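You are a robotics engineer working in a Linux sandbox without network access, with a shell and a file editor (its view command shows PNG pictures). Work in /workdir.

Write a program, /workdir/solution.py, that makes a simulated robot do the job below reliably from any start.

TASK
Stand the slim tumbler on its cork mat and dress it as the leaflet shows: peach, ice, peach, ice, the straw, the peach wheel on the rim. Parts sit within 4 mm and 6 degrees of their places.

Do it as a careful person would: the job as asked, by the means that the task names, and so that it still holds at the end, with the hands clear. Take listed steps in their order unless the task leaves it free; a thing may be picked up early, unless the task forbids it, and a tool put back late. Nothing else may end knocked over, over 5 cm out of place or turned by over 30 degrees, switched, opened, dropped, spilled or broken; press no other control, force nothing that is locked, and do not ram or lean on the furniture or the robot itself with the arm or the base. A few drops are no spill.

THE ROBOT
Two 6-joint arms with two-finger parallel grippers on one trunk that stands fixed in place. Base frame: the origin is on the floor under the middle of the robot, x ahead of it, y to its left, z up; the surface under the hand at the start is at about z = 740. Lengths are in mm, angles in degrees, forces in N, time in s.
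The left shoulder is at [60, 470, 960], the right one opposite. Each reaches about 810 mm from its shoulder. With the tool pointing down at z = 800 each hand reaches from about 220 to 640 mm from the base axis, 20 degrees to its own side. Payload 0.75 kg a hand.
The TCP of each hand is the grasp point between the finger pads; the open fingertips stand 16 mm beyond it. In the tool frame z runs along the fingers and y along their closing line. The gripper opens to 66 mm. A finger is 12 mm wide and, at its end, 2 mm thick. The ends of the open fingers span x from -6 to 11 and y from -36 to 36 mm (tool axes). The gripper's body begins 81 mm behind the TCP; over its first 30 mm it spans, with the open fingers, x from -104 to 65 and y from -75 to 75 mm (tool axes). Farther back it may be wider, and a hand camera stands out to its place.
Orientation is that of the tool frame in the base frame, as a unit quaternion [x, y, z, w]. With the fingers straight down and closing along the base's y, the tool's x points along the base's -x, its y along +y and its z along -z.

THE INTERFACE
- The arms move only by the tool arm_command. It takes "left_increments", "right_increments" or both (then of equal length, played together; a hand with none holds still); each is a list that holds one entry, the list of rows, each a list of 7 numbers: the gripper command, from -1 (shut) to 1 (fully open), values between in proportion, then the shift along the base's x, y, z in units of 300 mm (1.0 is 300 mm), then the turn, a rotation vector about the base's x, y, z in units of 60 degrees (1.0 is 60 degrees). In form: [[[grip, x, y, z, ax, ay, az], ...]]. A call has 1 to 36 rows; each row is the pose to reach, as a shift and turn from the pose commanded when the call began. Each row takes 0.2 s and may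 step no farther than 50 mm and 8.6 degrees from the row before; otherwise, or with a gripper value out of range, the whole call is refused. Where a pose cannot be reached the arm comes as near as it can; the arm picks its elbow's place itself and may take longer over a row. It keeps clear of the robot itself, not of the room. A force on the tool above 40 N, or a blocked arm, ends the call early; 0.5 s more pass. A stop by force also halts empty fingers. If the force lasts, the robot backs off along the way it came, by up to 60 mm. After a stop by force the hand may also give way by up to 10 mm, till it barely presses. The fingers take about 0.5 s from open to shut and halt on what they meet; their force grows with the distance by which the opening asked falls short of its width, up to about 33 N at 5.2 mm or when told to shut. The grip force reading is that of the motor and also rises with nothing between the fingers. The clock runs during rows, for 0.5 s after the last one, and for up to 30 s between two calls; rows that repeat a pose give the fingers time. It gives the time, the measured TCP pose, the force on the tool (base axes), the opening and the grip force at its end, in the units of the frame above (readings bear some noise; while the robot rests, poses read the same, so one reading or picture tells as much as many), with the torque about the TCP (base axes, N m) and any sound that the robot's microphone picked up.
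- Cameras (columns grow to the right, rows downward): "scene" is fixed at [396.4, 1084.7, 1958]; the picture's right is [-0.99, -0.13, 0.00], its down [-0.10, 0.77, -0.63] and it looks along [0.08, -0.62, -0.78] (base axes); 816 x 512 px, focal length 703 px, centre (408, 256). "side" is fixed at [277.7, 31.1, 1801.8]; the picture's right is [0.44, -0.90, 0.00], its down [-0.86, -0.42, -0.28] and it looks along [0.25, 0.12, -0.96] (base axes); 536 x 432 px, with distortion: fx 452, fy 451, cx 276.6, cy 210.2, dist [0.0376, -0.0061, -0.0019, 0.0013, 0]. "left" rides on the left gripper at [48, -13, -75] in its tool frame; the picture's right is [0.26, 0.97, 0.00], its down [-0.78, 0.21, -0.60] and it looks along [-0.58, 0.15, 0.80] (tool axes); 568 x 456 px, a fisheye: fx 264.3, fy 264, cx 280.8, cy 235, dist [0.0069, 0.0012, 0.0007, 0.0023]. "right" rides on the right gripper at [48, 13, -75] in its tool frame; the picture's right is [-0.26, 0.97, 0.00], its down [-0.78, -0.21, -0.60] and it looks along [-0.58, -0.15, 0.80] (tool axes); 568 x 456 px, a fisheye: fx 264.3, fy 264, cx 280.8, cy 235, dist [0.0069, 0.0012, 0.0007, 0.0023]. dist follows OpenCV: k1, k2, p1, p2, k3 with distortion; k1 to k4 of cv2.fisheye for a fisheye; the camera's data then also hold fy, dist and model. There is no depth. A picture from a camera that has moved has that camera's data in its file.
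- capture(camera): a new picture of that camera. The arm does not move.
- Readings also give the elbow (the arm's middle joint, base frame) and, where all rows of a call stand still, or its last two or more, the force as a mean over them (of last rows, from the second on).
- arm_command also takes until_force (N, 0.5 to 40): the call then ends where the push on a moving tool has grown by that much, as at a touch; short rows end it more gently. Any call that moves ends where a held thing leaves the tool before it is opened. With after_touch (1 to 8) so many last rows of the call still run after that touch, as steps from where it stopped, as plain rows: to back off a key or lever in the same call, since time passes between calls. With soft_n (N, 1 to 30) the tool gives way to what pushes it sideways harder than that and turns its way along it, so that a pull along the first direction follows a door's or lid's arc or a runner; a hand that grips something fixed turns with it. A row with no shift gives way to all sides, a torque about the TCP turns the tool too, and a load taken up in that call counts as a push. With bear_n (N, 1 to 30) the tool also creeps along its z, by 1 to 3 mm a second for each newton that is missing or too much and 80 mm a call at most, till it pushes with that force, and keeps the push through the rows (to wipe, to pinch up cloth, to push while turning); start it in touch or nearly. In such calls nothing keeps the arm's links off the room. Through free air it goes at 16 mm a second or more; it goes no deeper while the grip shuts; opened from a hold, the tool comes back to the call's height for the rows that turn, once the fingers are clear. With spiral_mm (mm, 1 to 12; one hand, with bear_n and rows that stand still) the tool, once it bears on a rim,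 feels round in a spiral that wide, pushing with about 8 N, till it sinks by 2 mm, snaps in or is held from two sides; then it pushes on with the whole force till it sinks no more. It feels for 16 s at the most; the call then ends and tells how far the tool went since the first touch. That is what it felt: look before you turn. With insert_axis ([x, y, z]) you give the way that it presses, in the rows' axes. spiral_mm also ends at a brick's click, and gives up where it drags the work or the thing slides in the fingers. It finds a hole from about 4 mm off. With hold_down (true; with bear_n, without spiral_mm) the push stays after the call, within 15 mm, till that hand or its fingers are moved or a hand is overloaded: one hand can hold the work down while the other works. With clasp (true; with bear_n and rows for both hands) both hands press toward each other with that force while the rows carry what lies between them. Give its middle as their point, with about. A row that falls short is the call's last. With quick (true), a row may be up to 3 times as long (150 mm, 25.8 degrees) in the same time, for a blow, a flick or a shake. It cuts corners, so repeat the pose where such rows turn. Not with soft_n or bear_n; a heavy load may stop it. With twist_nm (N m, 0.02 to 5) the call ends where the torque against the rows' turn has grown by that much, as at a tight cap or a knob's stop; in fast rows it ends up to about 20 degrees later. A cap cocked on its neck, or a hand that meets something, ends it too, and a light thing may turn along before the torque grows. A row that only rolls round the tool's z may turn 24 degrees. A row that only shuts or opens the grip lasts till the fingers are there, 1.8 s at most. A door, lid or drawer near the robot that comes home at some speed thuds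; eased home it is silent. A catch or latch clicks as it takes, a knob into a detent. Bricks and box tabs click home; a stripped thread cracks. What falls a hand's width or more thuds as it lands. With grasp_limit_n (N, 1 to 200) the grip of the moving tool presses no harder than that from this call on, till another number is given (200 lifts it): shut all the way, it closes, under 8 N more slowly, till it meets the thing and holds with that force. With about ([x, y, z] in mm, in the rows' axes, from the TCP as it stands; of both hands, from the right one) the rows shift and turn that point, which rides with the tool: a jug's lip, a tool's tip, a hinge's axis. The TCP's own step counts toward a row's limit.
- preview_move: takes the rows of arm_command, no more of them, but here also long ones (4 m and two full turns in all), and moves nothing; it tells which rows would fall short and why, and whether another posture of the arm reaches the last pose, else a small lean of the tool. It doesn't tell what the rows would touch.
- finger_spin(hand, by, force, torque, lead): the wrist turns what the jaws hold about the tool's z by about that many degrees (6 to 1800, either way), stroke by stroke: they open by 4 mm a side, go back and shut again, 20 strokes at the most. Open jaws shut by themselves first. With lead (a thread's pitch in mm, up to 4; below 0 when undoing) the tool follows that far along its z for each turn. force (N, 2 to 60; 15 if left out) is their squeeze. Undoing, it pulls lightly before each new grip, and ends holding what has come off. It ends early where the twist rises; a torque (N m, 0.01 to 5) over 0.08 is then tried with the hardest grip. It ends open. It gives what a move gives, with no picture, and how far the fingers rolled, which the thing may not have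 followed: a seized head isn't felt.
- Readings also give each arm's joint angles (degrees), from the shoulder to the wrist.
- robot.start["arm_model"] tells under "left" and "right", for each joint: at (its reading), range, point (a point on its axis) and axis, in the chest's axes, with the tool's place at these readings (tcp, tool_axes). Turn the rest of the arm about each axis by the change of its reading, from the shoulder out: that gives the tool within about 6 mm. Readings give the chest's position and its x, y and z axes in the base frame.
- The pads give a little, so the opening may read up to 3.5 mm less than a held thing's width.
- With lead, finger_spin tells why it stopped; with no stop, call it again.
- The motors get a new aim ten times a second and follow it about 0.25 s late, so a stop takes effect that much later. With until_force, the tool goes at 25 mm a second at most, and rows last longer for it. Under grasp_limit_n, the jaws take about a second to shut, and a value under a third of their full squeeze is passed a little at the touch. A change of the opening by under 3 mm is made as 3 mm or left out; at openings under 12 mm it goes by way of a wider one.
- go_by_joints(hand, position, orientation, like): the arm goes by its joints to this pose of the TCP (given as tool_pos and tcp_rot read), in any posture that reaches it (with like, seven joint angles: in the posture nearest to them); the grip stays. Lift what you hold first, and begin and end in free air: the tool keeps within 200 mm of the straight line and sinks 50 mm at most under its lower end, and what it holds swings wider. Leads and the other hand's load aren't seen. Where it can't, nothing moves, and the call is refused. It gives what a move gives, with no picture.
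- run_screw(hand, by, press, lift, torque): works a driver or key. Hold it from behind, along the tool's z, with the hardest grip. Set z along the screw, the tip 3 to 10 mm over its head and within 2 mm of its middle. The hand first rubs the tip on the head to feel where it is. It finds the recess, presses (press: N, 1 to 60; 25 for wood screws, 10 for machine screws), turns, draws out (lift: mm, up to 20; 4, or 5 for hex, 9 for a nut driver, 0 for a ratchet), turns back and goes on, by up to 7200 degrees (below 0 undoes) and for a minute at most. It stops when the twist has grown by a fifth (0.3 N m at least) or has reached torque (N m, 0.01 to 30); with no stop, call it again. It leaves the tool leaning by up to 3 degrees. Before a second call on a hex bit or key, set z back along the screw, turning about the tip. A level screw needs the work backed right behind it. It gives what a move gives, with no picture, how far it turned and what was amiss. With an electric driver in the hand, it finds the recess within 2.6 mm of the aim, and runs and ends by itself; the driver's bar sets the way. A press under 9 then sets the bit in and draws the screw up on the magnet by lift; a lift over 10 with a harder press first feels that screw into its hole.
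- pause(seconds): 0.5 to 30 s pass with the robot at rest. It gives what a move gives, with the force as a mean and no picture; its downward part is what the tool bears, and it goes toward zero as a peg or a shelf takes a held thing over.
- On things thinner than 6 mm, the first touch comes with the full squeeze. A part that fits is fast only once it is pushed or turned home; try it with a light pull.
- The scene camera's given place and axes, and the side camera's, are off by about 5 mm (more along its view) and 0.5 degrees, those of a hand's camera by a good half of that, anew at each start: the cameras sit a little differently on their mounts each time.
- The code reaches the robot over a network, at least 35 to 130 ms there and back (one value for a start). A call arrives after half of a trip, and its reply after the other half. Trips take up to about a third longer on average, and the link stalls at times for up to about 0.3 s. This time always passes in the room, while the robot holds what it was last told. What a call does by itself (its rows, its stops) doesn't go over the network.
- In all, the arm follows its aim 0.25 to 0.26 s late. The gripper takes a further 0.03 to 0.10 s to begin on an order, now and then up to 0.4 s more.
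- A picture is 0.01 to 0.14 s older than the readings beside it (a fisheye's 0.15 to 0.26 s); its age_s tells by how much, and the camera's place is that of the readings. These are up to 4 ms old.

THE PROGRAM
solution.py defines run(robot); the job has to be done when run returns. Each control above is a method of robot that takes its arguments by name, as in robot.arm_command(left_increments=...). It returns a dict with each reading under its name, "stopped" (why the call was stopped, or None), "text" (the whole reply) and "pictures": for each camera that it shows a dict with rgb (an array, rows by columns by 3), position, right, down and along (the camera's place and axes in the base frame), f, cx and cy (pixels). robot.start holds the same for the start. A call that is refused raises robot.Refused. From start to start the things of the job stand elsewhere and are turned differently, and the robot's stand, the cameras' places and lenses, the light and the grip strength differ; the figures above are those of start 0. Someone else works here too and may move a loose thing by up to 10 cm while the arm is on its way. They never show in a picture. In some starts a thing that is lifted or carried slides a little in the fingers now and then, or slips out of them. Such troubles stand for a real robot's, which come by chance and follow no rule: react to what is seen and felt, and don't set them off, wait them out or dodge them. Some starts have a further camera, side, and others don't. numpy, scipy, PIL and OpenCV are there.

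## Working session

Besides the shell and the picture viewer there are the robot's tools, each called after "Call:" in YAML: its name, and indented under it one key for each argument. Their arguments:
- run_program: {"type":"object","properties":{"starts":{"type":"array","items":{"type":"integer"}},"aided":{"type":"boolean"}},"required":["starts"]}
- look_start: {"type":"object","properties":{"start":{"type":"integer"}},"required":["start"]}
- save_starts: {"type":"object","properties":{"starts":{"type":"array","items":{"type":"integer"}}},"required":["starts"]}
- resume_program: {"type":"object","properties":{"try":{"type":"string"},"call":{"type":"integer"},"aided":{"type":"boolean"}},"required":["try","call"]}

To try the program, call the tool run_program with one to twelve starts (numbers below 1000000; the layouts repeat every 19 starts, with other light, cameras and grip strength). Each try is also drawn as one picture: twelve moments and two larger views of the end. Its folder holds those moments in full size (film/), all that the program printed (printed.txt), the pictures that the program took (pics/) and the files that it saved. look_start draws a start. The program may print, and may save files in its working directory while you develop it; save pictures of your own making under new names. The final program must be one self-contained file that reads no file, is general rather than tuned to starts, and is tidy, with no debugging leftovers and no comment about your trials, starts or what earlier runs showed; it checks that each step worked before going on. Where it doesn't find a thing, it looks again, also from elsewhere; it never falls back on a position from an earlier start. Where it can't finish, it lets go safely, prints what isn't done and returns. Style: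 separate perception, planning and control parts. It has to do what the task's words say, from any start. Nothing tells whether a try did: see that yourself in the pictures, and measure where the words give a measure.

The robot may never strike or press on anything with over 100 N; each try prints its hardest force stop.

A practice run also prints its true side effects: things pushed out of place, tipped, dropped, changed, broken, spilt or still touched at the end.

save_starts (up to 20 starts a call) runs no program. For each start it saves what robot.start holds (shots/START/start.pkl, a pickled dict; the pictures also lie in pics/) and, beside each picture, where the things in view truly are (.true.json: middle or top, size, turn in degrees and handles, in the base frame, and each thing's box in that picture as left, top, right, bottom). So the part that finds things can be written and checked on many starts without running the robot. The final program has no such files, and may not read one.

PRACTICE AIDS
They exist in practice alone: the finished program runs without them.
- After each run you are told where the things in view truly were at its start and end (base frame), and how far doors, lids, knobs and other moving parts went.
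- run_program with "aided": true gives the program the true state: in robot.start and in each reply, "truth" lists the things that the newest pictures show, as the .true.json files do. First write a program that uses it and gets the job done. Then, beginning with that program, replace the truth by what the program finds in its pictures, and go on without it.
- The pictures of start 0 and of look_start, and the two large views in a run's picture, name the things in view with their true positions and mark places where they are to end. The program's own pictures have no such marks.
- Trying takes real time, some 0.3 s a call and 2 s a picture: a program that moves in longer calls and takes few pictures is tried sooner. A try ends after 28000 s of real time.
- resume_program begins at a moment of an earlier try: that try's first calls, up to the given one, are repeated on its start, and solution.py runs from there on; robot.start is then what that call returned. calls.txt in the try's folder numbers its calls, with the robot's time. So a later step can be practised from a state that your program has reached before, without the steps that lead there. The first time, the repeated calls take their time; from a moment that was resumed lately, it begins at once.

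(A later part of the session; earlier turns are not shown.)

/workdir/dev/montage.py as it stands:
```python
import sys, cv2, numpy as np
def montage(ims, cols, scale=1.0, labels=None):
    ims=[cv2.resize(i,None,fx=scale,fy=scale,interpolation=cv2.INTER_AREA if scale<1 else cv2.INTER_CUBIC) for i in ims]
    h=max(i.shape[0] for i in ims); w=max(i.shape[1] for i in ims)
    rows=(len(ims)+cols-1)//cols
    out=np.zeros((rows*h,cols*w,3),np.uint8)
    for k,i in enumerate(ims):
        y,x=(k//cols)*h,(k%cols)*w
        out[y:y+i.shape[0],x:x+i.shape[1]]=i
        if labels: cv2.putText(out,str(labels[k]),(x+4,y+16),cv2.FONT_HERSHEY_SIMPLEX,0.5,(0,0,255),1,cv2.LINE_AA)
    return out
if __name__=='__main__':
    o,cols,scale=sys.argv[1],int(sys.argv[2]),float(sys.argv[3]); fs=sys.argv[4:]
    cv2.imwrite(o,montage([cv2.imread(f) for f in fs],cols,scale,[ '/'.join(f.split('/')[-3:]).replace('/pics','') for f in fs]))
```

View /workdir/tmp/m1.png

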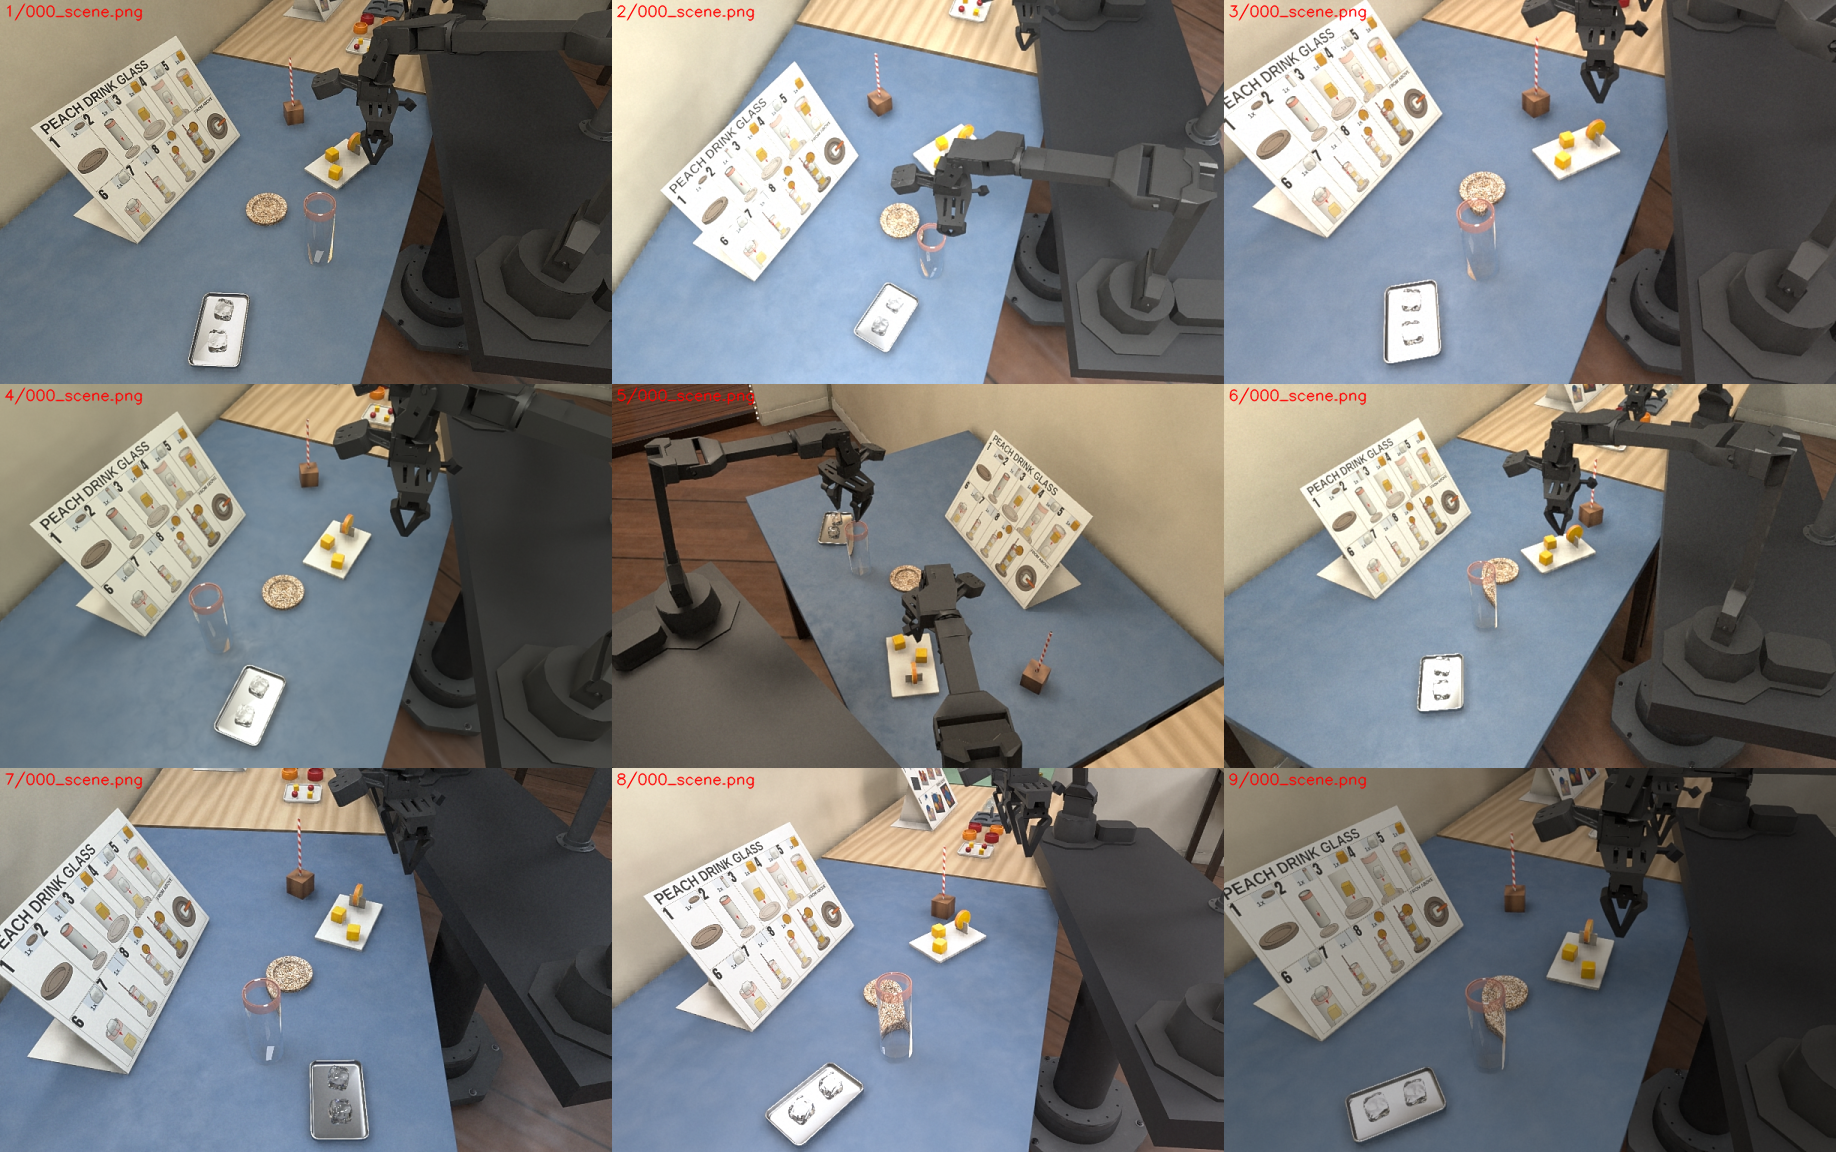

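View /workdir/tmp/m2.png

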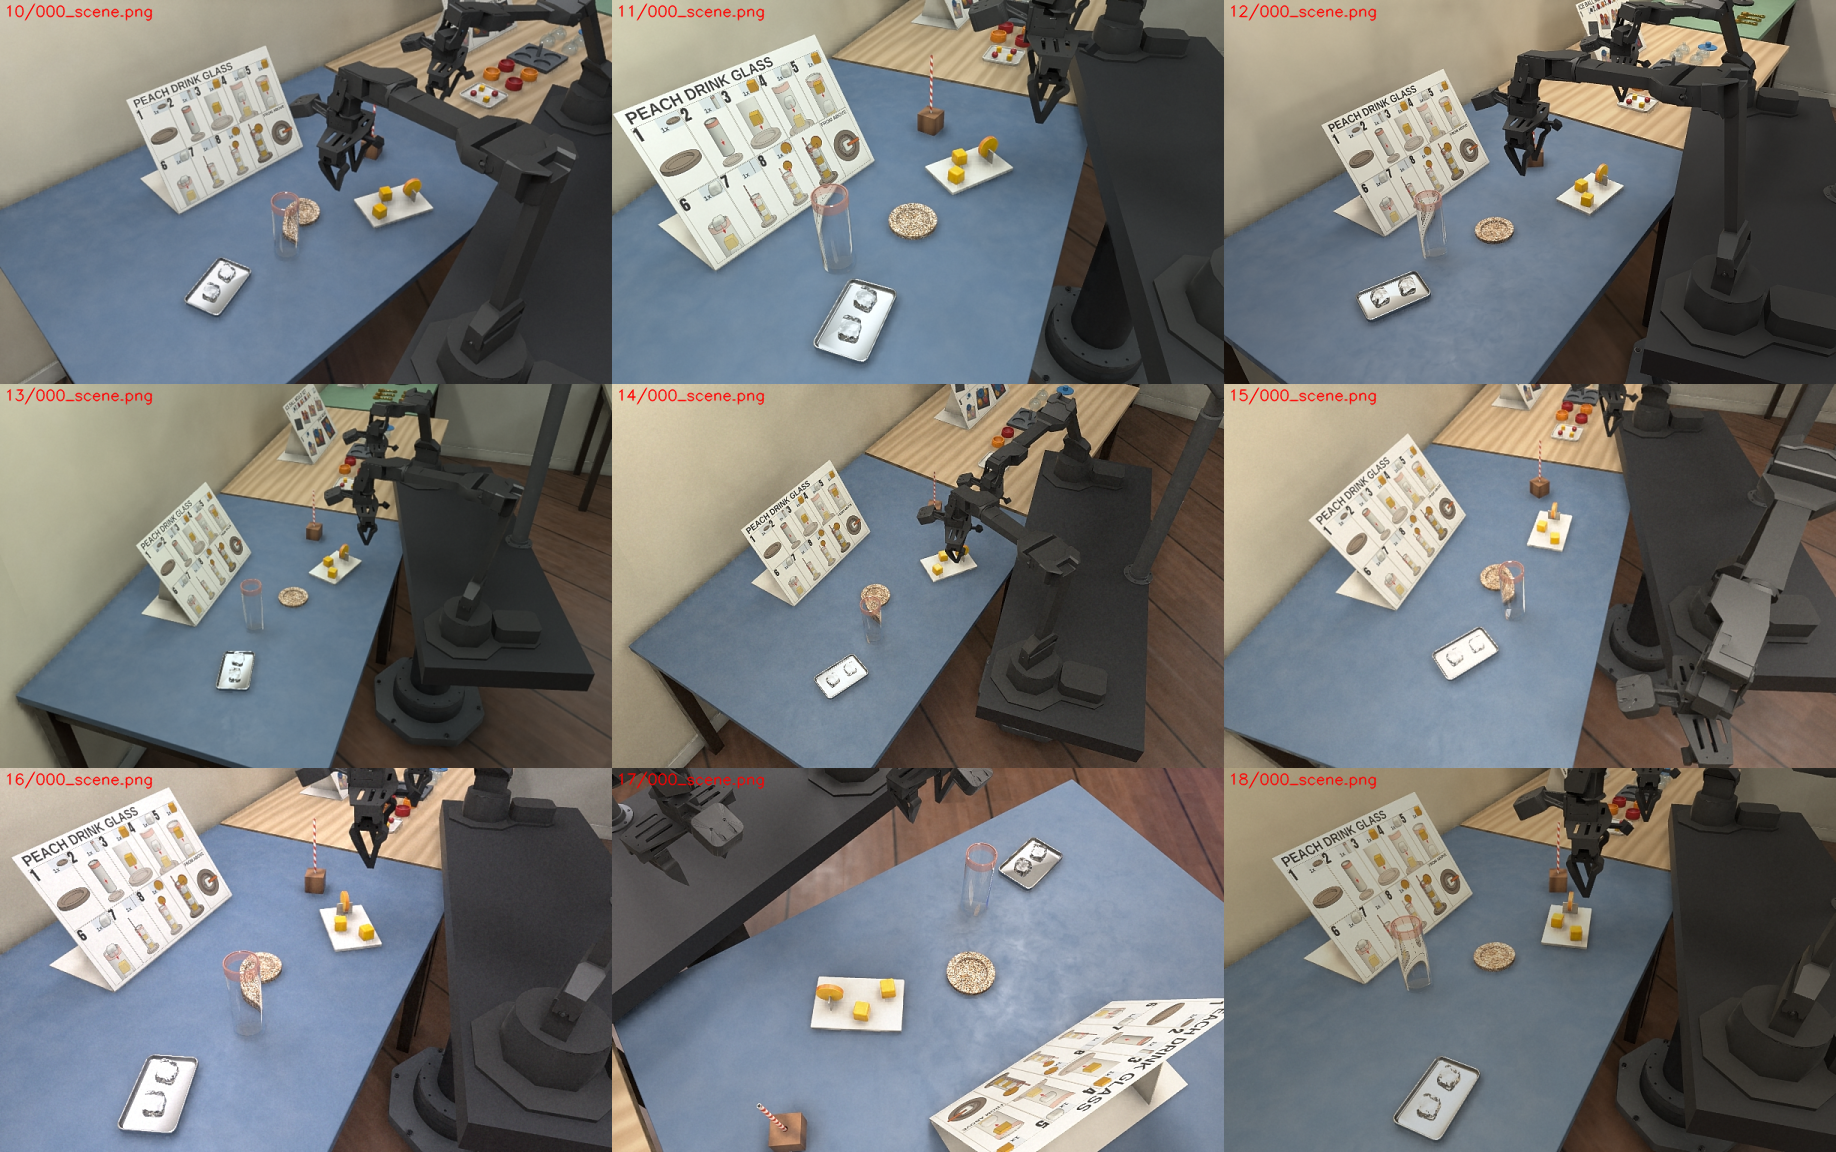

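```bash
cd /workdir; python3 - <<'E'
import cv2
im=cv2.imread('shots/11/pics/000_scene.png')
cv2.imwrite('tmp/a.png',cv2.resize(im[30:380,0:370],None,fx=4,fy=4,interpolation=cv2.INTER_CUBIC))
im=cv2.imread('shots/17/pics/000_scene.png')
cv2.imwrite('tmp/b.png',cv2.resize(im[80:380,240:620],None,fx=4,fy=4,interpolation=cv2.INTER_CUBIC))
E
```

```text
(no output)
```

View /workdir/tmp/a.png

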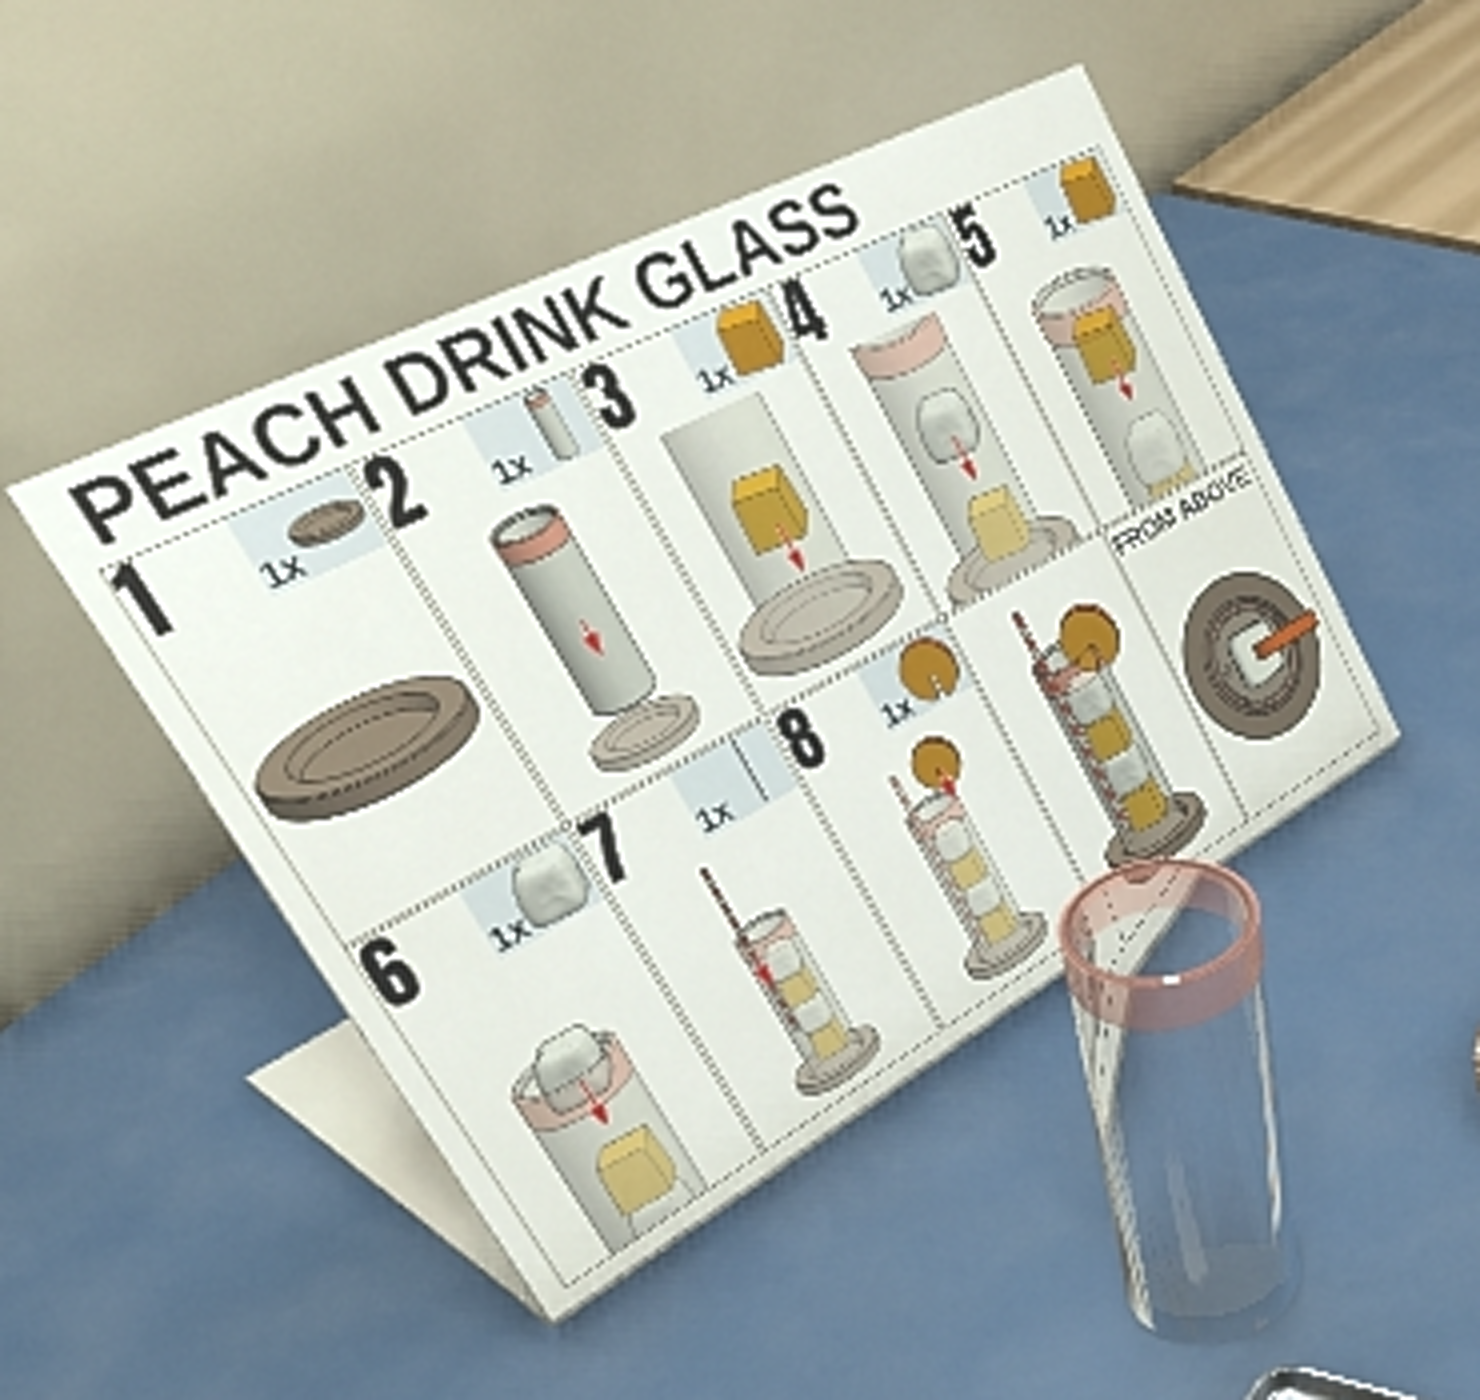

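View /workdir/tmp/b.png

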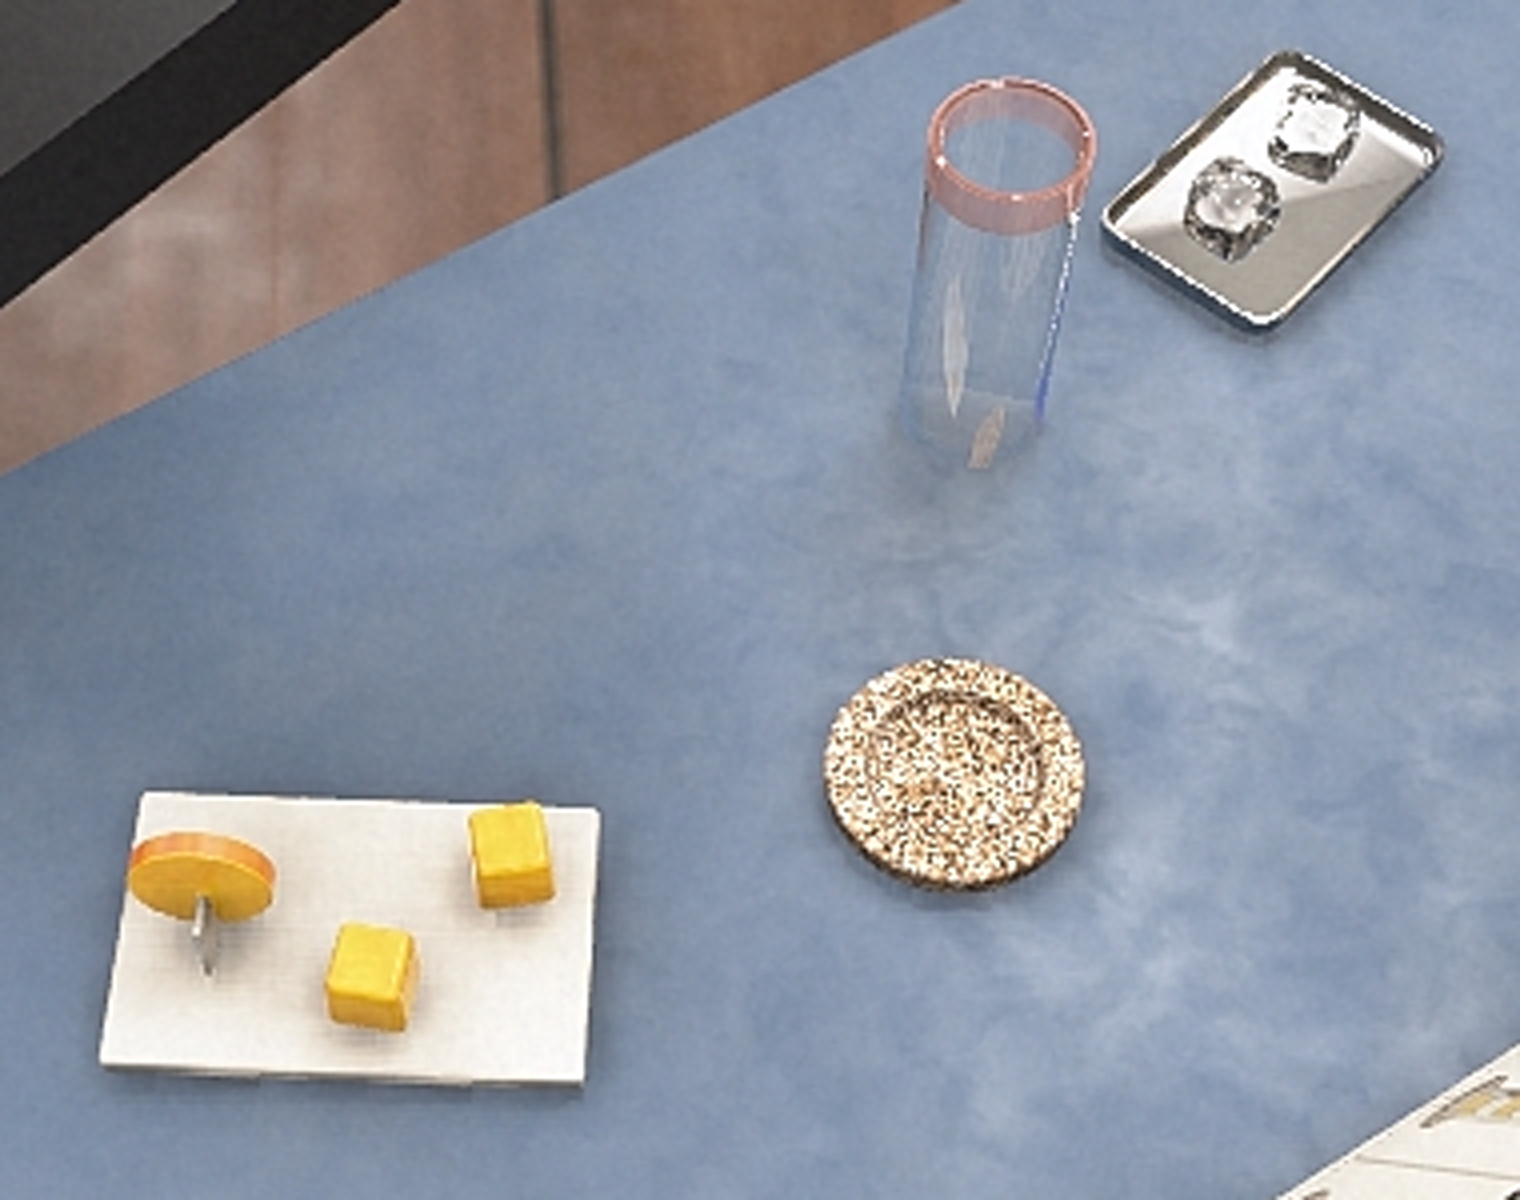

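Call:
look_start:
  start: 11

```text
t: 0.0
left_tool_pos: [356.3, 303.9, 1051.3]
left_tcp_rot: [0.002, 1.0, 0.004, -0.006]
left_force: [0.0, 0.2, 0.4]
left_moment: [0.0, -0.01, 0.01]
left_grip_width: 66.0
left_finger_force: 0.0
left_joint angles: [29.3, -3.2, 0.0, 95.5, 0.0, 88.6, 29.1]
left_elbow: [96.9, 449.1, 1262.9]
right_tool_pos: [283.4, -54.4, 1047.5]
right_tcp_rot: [-0.002, 1.0, -0.007, -0.004]
right_force: [-0.6, 0.0, 0.5]
right_moment: [0.02, -0.01, 0.0]
right_grip_width: 66.0
right_finger_force: 0.2
right_joint angles: [61.7, 24.2, 0.0, 58.5, 0.0, 98.2, 61.5]
right_elbow: [143.9, -314.1, 1208.9]
chest position: [-0.0, 0.0, 960.0]
chest axes: [[1.0, 0.0, 0.0], [0.0, 1.0, 0.0], [0.0, 0.0, 1.0]]
pictures: runs/002_start11/pics/000_scene.png, runs/002_start11/pics/000_right.png, runs/002_start11/pics/000_left.png, runs/002_start11/pics/000_side.png
```

View /workdir/runs/002_start11/pics/000_scene.png

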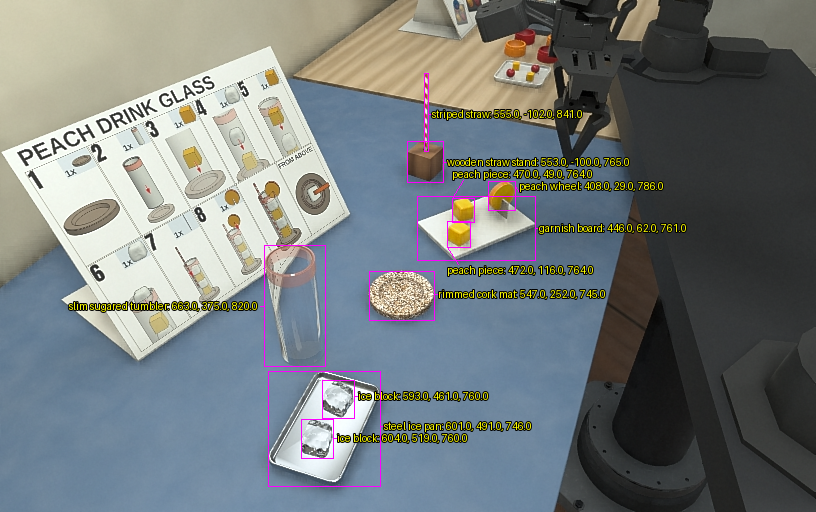

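```bash
cd /workdir; ls -R runs; python3 dev/montage.py tmp/m1.png 4 0.8 shots/{1,2,3,4,5,6,7,8,9,10,11,12}/pics/000_side.png; python3 dev/montage.py tmp/m2.png 3 1 shots/{1,2,5}/pics/000_left.png shots/{4,5,7}/pics/000_right.png; python3 - <<'E'
import pickle
for s in range(19):
    st=pickle.load(open(f'shots/{s}/start.pkl','rb'))
    print(s,[(c,p['rgb'].shape[:2],p['f'],p.get('model')) for c,p in st['pictures'].items()], st['pictures']['side']['position'])
E
```

```text
runs:
002_start11

runs/002_start11:
pics

runs/002_start11/pics:
000_left.json
000_left.png
000_right.json
000_right.png
000_scene.json
000_scene.png
000_side.json
000_side.png
0 [('scene', (512, 816), 703.4, None), ('right', (456, 568), 264.3, 'fisheye'), ('left', (456, 568), 264.3, 'fisheye'), ('side', (432, 536), 452.0, 'radial')] [ 277.7   31.1 1801.8]
1 [('scene', (512, 816), 540.6, None), ('right', (456, 568), 264.3, 'fisheye'), ('left', (456, 568), 264.3, 'fisheye'), ('side', (432, 536), 449.2, 'radial')] [ 241.8  279.7 1734.6]
2 [('scene', (512, 816), 703.4, None), ('right', (456, 568), 264.3, 'fisheye'), ('left', (456, 568), 264.3, 'fisheye'), ('side', (432, 536), 452.5, 'radial')] [ 731.8   -6.1 1719.4]
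3 [('scene', (512, 816), 619.7, None), ('right', (456, 568), 264.3, 'fisheye'), ('left', (456, 568), 264.3, 'fisheye'), ('side', (432, 536), 372.7, 'radial')] [ 325.8  173.7 1776.9]
4 [('scene', (512, 816), 548.1, None), ('right', (456, 568), 264.3, 'fisheye'), ('left', (456, 568), 264.3, 'fisheye'), ('side', (432, 536), 591.4, 'radial')] [ 112.3  117.3 2029.5]
5 [('scene', (512, 816), 703.4, None), ('right', (456, 568), 264.3, 'fisheye'), ('left', (456, 568), 264.3, 'fisheye'), ('side', (432, 536), 591.4, 'radial')] [ 114.   116.2 2103.6]
6 [('scene', (512, 816), 703.4, None), ('right', (456, 568), 264.3, 'fisheye'), ('left', (456, 568), 264.3, 'fisheye'), ('side', (432, 536), 470.8, 'radial')] [ 385.3  260.7 1789.4]
7 [('scene', (512, 816), 622.1, None), ('right', (456, 568), 264.3, 'fisheye'), ('left', (456, 568), 264.3, 'fisheye'), ('side', (432, 536), 378.5, 'radial')] [ 336.5  210.9 1749.4]
8 [('scene', (512, 816), 568.3, None), ('right', (456, 568), 264.3, 'fisheye'), ('left', (456, 568), 264.3, 'fisheye'), ('side', (432, 536), 495.7, 'radial')] [ 416.3  339.8 1755.4]
9 [('scene', (512, 816), 626.9, None), ('right', (456, 568), 264.3, 'fisheye'), ('left', (456, 568), 264.3, 'fisheye'), ('side', (432, 536), 400.4, 'radial')] [ 236.   122.9 1691.4]
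10 [('scene', (512, 816), 703.4, None), ('right', (456, 568), 264.3, 'fisheye'), ('left', (456, 568), 264.3, 'fisheye'), ('side', (432, 536), 382.8, 'radial')] [ 332.1  176.6 1758. ]
11 [('scene', (512, 816), 616.8, None), ('right', (456, 568), 264.3, 'fisheye'), ('left', (456, 568), 264.3, 'fisheye'), ('side', (432, 536), 591.4, 'radial')] [ 189.   530.9 2014.5]
12 [('scene', (512, 816), 703.4, None), ('right', (456, 568), 264.3, 'fisheye'), ('left', (456, 568), 264.3, 'fisheye'), ('side', (432, 536), 427.5, 'radial')] [ 295.2  263.3 1779.3]
13 [('scene', (512, 816), 703.4, None), ('right', (456, 568), 264.3, 'fisheye'), ('left', (456, 568), 264.3, 'fisheye'), ('side', (432, 536), 422.0, 'radial')] [ 267.3  166.7 1758.3]
14 [('scene', (512, 816), 703.4, None), ('right', (456, 568), 264.3, 'fisheye'), ('left', (456, 568), 264.3, 'fisheye'), ('side', (432, 536), 472.6, 'radial')] [ 379.   304.9 1801.2]
15 [('scene', (512, 816), 529.7, None), ('right', (456, 568), 264.3, 'fisheye'), ('left', (456, 568), 264.3, 'fisheye'), ('side', (432, 536), 591.4, 'radial')] [ 106.3  513.8 1794.9]
16 [('scene', (512, 816), 598.8, None), ('right', (456, 568), 264.3, 'fisheye'), ('left', (456, 568), 264.3, 'fisheye'), ('side', (432, 536), 409.5, 'radial')] [ 248.1   75.4 1743. ]
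17 [('scene', (512, 816), 688.8, None), ('right', (456, 568), 264.3, 'fisheye'), ('left', (456, 568), 264.3, 'fisheye'), ('side', (432, 536), 524.2, 'radial')] [ 341.3  225.1 1797.4]
18 [('scene', (512, 816), 572.3, None), ('right', (456, 568), 264.3, 'fisheye'), ('left', (456, 568), 264.3, 'fisheye'), ('side', (432, 536), 486.9, 'radial')] [ 324.6  287.1 1790. ]
```

View /workdir/tmp/m1.png

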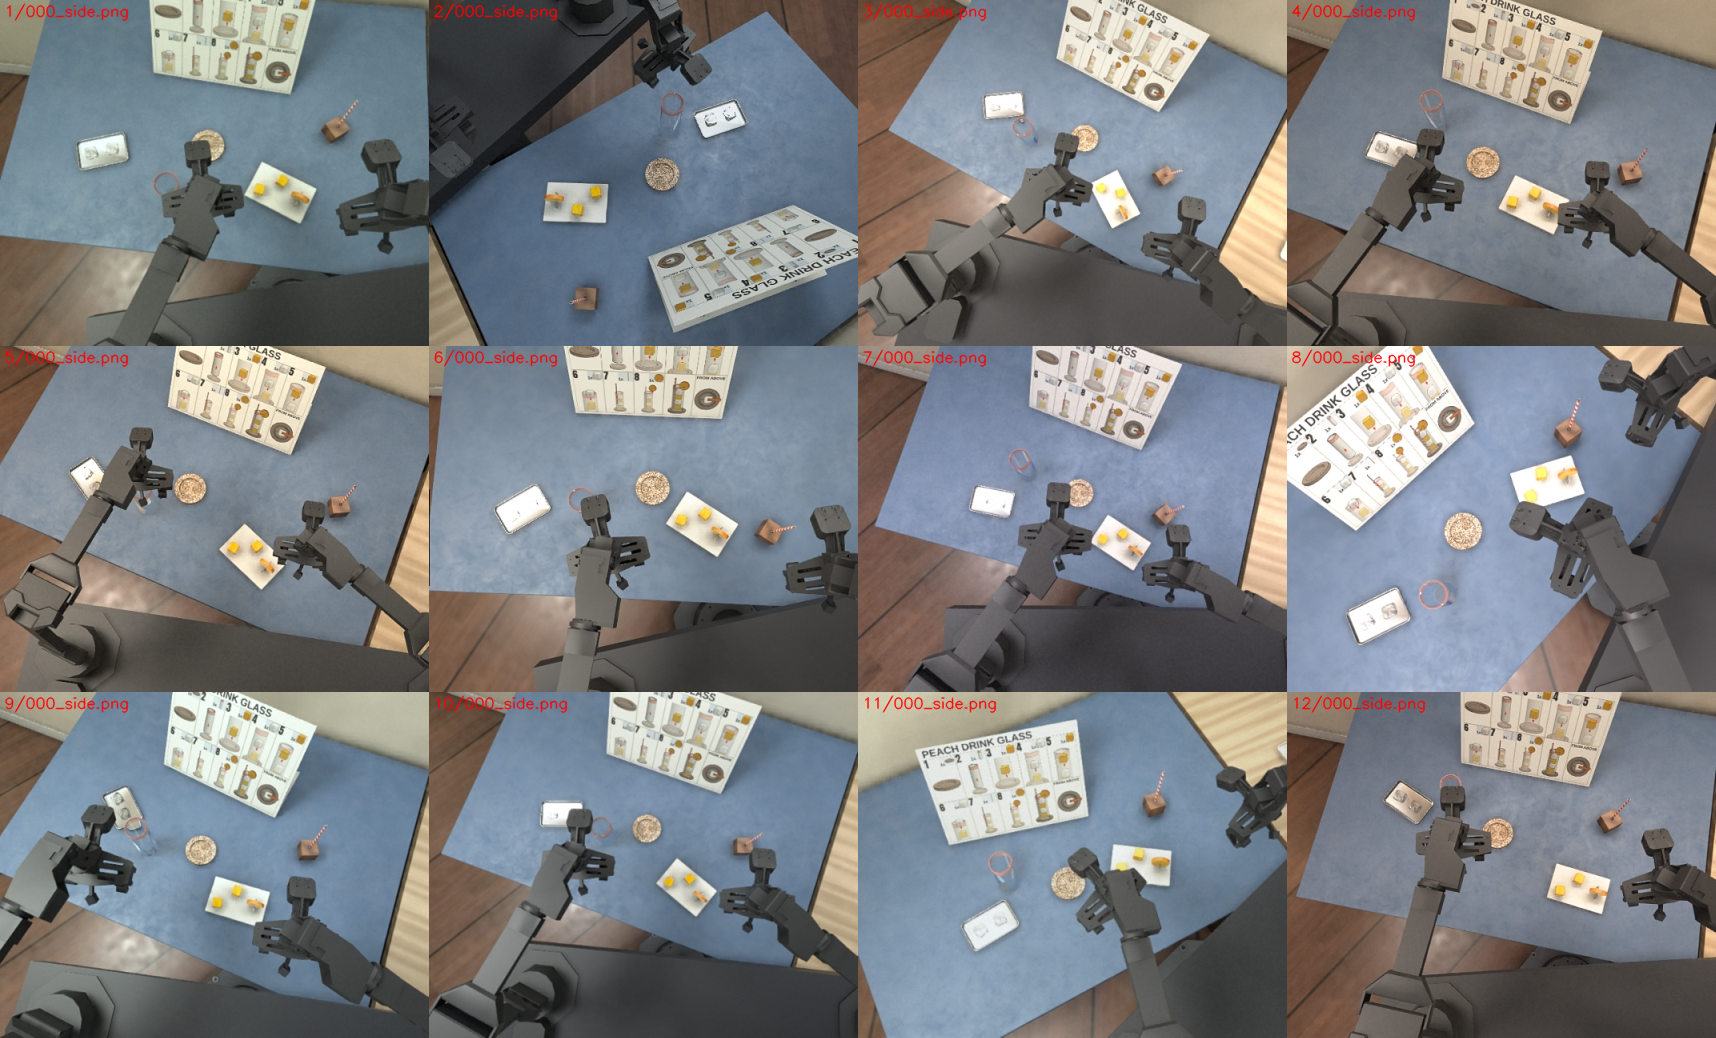

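View /workdir/tmp/m2.png

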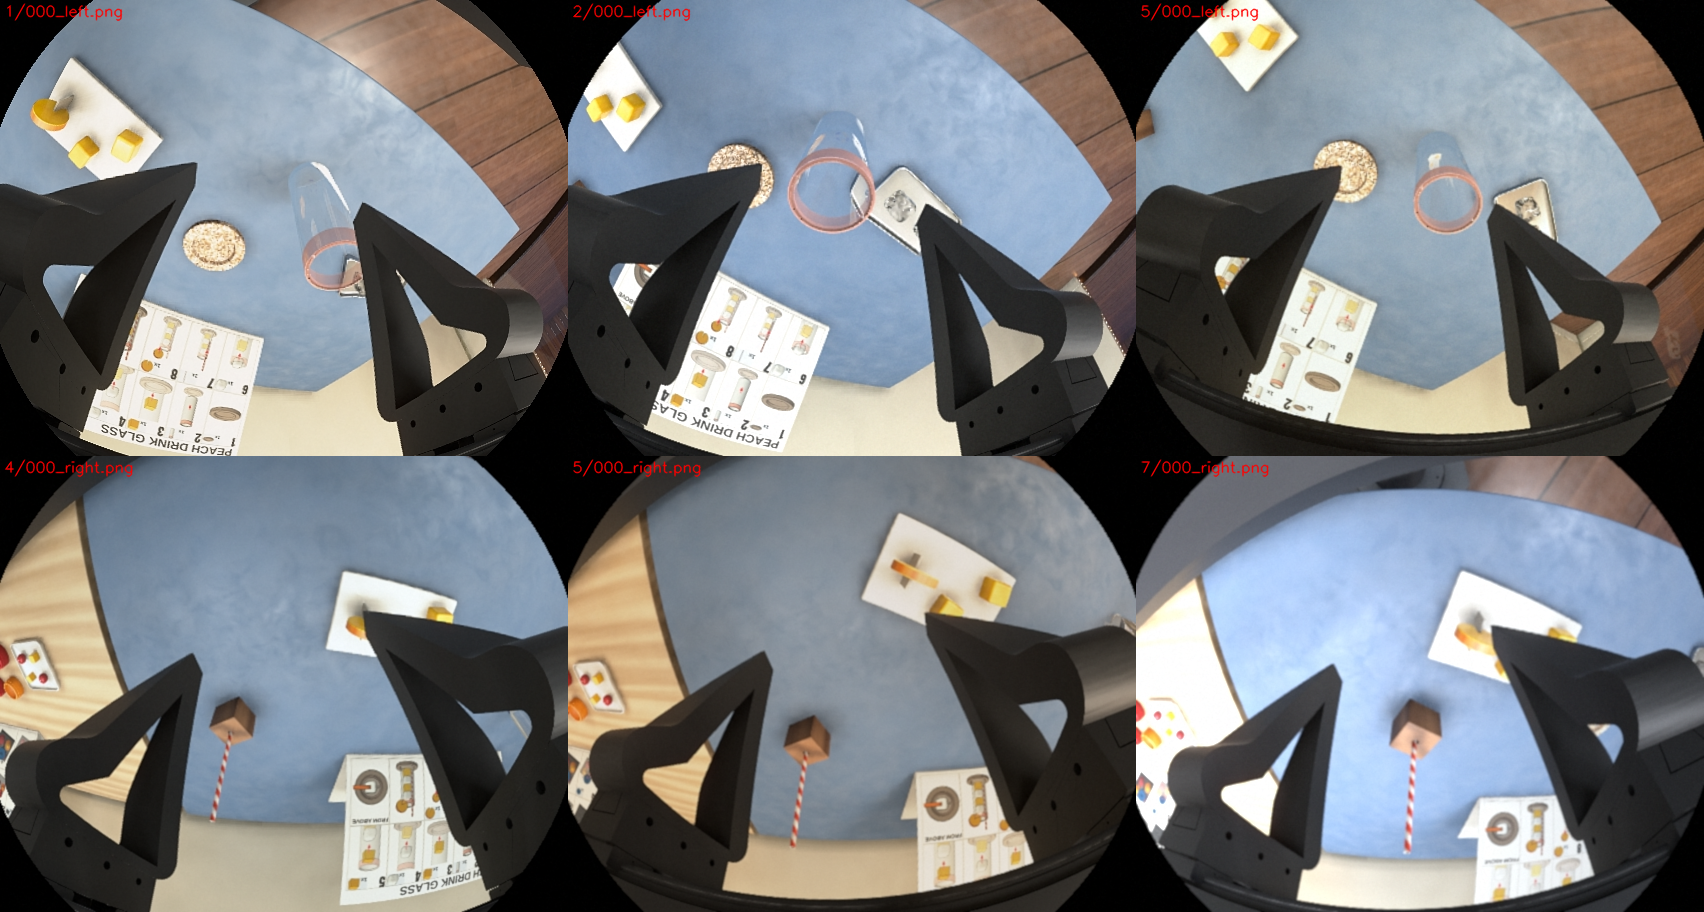

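```bash
cd /workdir; cat > dev/geo.py <<'E'
import numpy as np, cv2, json, pickle, glob
from scipy.spatial.transform import Rotation as Rot
def unit(v): v=np.asarray(v,float); return v/np.linalg.norm(v,axis=-1,keepdims=True)
def ortho(R):
    u,_,vt=np.linalg.svd(R); return u@vt
class Cam:
    def __init__(s,d):
        s.p=np.array(d['position'],float); s.R=ortho(np.array([d['right'],d['down'],d['along']],float).T)
        s.fx=d['f']; s.fy=d.get('fy',d['f']); s.cx=d['cx']; s.cy=d['cy']; s.model=d.get('model'); s.dist=np.array(d.get('dist',[0]*5),float)
    def pix(s,q):
        q=np.asarray(q,float); x,y,z=q[...,0],q[...,1],q[...,2]
        if s.model=='fisheye':
            r=np.hypot(x,y)+1e-12; t=np.arctan2(r,z); k=s.dist; t2=t*t
            d=t*(1+t2*(k[0]+t2*(k[1]+t2*(k[2]+t2*k[3]))))/r; a,b=x*d,y*d
        else:
            a,b=x/z,y/z; k1,k2,p1,p2,k3=s.dist; r2=a*a+b*b; g=1+r2*(k1+r2*(k2+r2*k3))
            a,b=a*g+2*p1*a*b+p2*(r2+2*a*a), b*g+p1*(r2+2*b*b)+2*p2*a*b
        return np.stack([s.fx*a+s.cx,s.fy*b+s.cy],-1)
    def proj(s,P): return s.pix((np.asarray(P,float)-s.p)@s.R)
    def cray(s,uv):
        uv=np.asarray(uv,float); a=(uv[...,0]-s.cx)/s.fx; b=(uv[...,1]-s.cy)/s.fy
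        if s.model=='fisheye':
            d=np.hypot(a,b)+1e-12; t=d.copy(); k=s.dist
            for _ in range(8):
                t2=t*t; t=d/(1+t2*(k[0]+t2*(k[1]+t2*(k[2]+t2*k[3]))))
            return np.stack([a/d*np.sin(t),b/d*np.sin(t),np.cos(t)],-1)
        k1,k2,p1,p2,k3=s.dist; x,y=a.copy(),b.copy()
        for _ in range(8):
            r2=x*x+y*y; g=1+r2*(k1+r2*(k2+r2*k3))
            x,y=(a-2*p1*x*y-p2*(r2+2*x*x))/g,(b-p1*(r2+2*y*y)-2*p2*x*y)/g
        return unit(np.stack([x,y,np.ones_like(x)],-1))
    def ray(s,uv): return s.cray(uv)@s.R.T
    def plane(s,uv,z):
        d=s.ray(uv); return s.p+d*((z-s.p[2])/d[...,2])[...,None]
def load_start(n): return pickle.load(open(f'/workdir/shots/{n}/start.pkl','rb'))
def truth(n):
    T={}
    for f in sorted(glob.glob(f'/workdir/shots/{n}/pics/*.true.json')):
        for t in json.load(open(f))['things']: T[(t['name'],tuple(t['centre']))]=t
    return list(T.values())
E
python3 - <<'E'
import sys; sys.path.insert(0,'dev')
from geo import *
np.set_printoptions(precision=1,suppress=True,linewidth=150)
# reach
D={}
for s in range(19):
    for t in truth(s):
        c=np.array(t['centre']); D.setdefault(t['name'],[]).append((np.hypot(c[0]-60,c[1]-470),np.hypot(c[0]-60,c[1]+470)))
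for k,v in D.items(): v=np.array(v); print(k,'left',v[:,0].min().round(),v[:,0].max().round(),'right',v[:,1].min().round(),v[:,1].max().round())
for s in [1,2,5]:
  st=load_start(s)
  for c in ['left','right','scene']:
    cam=Cam(st['pictures'][c])
    for t in json.load(open(f'shots/{s}/pics/000_{c}.true.json'))['things']:
        b=np.array(t['box']); 
        if 'peach' in t['name'] or 'mat' in t['name']: print(s,c,t['name'],b,(b[:2]+b[2:])/2-cam.proj(t['centre']))
st=load_start(1); print(st['arm_model']['left']); print(st['text'])
E
```

```text
rimmed cork mat left 534.0 577.0 right 841.0 914.0
slim sugared tumbler left 400.0 665.0 right 926.0 1070.0
peach piece left 458.0 613.0 right 616.0 745.0
ice block left 444.0 668.0 right 1046.0 1239.0
peach wheel left 522.0 592.0 right 563.0 637.0
striped straw left 625.0 829.0 right 509.0 672.0
garnish board left 504.0 588.0 right 611.0 686.0
wooden straw stand left 623.0 827.0 right 512.0 669.0
steel ice pan left 454.0 649.0 right 1077.0 1210.0
1 left rimmed cork mat [183 220 245 272] [-8.6 -7.1]
1 left peach piece [109 126 145 165] [-13.9  -3.4]Traceback (most recent call last):
  File "<stdin>", line 15, in <module>
KeyError: 'box'
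```

```bash
cd /workdir; cat shots/1/pics/000_left.true.json; echo; cat > solution.py <<'E'
import numpy as np, os, sys, pickle, time
from scipy.spatial.transform import Rotation as Rot
def run(robot):
    print(os.getcwd(), os.path.exists('/workdir/dev/geo.py'), sys.version)
    print([k for k in robot.start], [m for m in dir(robot) if not m.startswith('_')])
    print(robot.start.get('truth'))
    st=robot.start
    p0=np.array(st['left_tool_pos']); R0=Rot.from_quat(st['left_tcp_rot'])
    def show(r): print({k:v for k,v in r.items() if k not in('pictures','text','truth') and not k.startswith('right')}, list(r.get('pictures',{})))
    t=time.time()
    r=robot.arm_command(left_increments=[[[1,0.1,0,0,0,0,0]]]); show(r); print(r['text'], time.time()-t)
    r=robot.pause(seconds=1); show(r); print(r['text'])
    for d in [1,1,1,1,1,-1,-1,-1,-1,-1,-1,3,3,3]:
        r=robot.arm_command(left_increments=[[[1,d/300,0,0,0,0,0]]]); print(d,r['t'],r['left_tool_pos'],r['left_joint angles'],r['left_force'])
    for d in [1,1,1,1,1,-1,-1,-1,-1,-1,-1,3,3,3]:
        r=robot.arm_command(left_increments=[[[1,0,0,d/300,0,0,0]]]); print(d,r['t'],r['left_tool_pos'],r['left_joint angles'],r['left_force'])
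    t=time.time()
    r=robot.capture(camera='left'); show(r); print(r['text'],time.time()-t); print(r.get('truth'))
    for g in [0.5,0,-0.5,-1]:
        r=robot.arm_command(left_increments=[[[g,0,0,0,0,0,0]]],right_increments=[[[g,0,0,0,0,0,0]]]); show(r)
        robot.pause(seconds=0.5)
        r=robot.capture(camera='left');r=robot.capture(camera='right')
    r=robot.preview_move(left_increments=[[[1,1.0,-1.0,0,0,0,0]]]); print(r)
E
```

```text
{"time_s": 0.0, "things": [{"name": "rimmed cork mat", "centre": [581.0, 267.0, 745.0], "size": [96.0, 96.0, 11.0], "yaw": -120.0, "tilt": 0, "foot_top_z": [740.0, 751.0], "box": [183, 220, 245, 272]}, {"name": "slim sugared tumbler", "centre": [449.0, 379.0, 820.0], "size": [58.0, 58.0, 160.0], "yaw": -112.0, "tilt": 0, "foot_top_z": [740.0, 900.0], "box": [288, 162, 362, 292]}, {"name": "peach piece", "centre": [429.0, 144.0, 764.0], "size": [29.0, 29.0, 29.0], "yaw": -115.0, "tilt": 0, "foot_top_z": [750.0, 779.0], "box": [109, 126, 145, 165]}, {"name": "ice block", "centre": [605.0, 595.0, 760.0], "size": [34.0, 33.0, 34.0], "yaw": -78.0, "tilt": 7, "foot_top_z": [740.0, 780.0]}, {"name": "peach piece", "centre": [442.0, 78.0, 764.0], "size": [29.0, 29.0, 29.0], "yaw": -135.0, "tilt": 0, "foot_top_z": [750.0, 779.0], "box": [66, 133, 102, 170]}, {"name": "ice block", "centre": [609.0, 535.0, 760.0], "size": [34.0, 33.0, 34.0], "yaw": -92.0, "tilt": 7, "foot_top_z": [740.0, 780.0], "box": [353, 278, 366, 295]}, {"name": "peach wheel", "centre": [387.0, 45.0, 786.0], "size": [50.0, 10.0, 50.0], "yaw": -127.0, "tilt": 0, "foot_top_z": [761.0, 811.0], "box": [24, 85, 77, 142]}, {"name": "striped straw", "centre": [571.0, -100.0, 841.0], "size": [6.0, 6.0, 190.0], "yaw": -68.0, "tilt": 2, "foot_top_z": [746.0, 936.0]}, {"name":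 "garnish board", "centre": [416.0, 85.0, 761.0], "size": [170.0, 110.0, 42.0], "yaw": -127.0, "tilt": 0, "foot_top_z": [740.0, 782.0], "box": [32, 26, 183, 189]}, {"name": "wooden straw stand", "centre": [568.0, -100.0, 765.0], "size": [50.0, 50.0, 50.0], "yaw": -68.0, "tilt": 0, "foot_top_z": [740.0, 790.0]}, {"name": "steel ice pan", "centre": [610.0, 567.0, 746.0], "size": [140.0, 90.0, 12.0], "yaw": -86.0, "tilt": 0, "foot_top_z": [740.0, 752.0], "box": [338, 270, 407, 299]}]}
```

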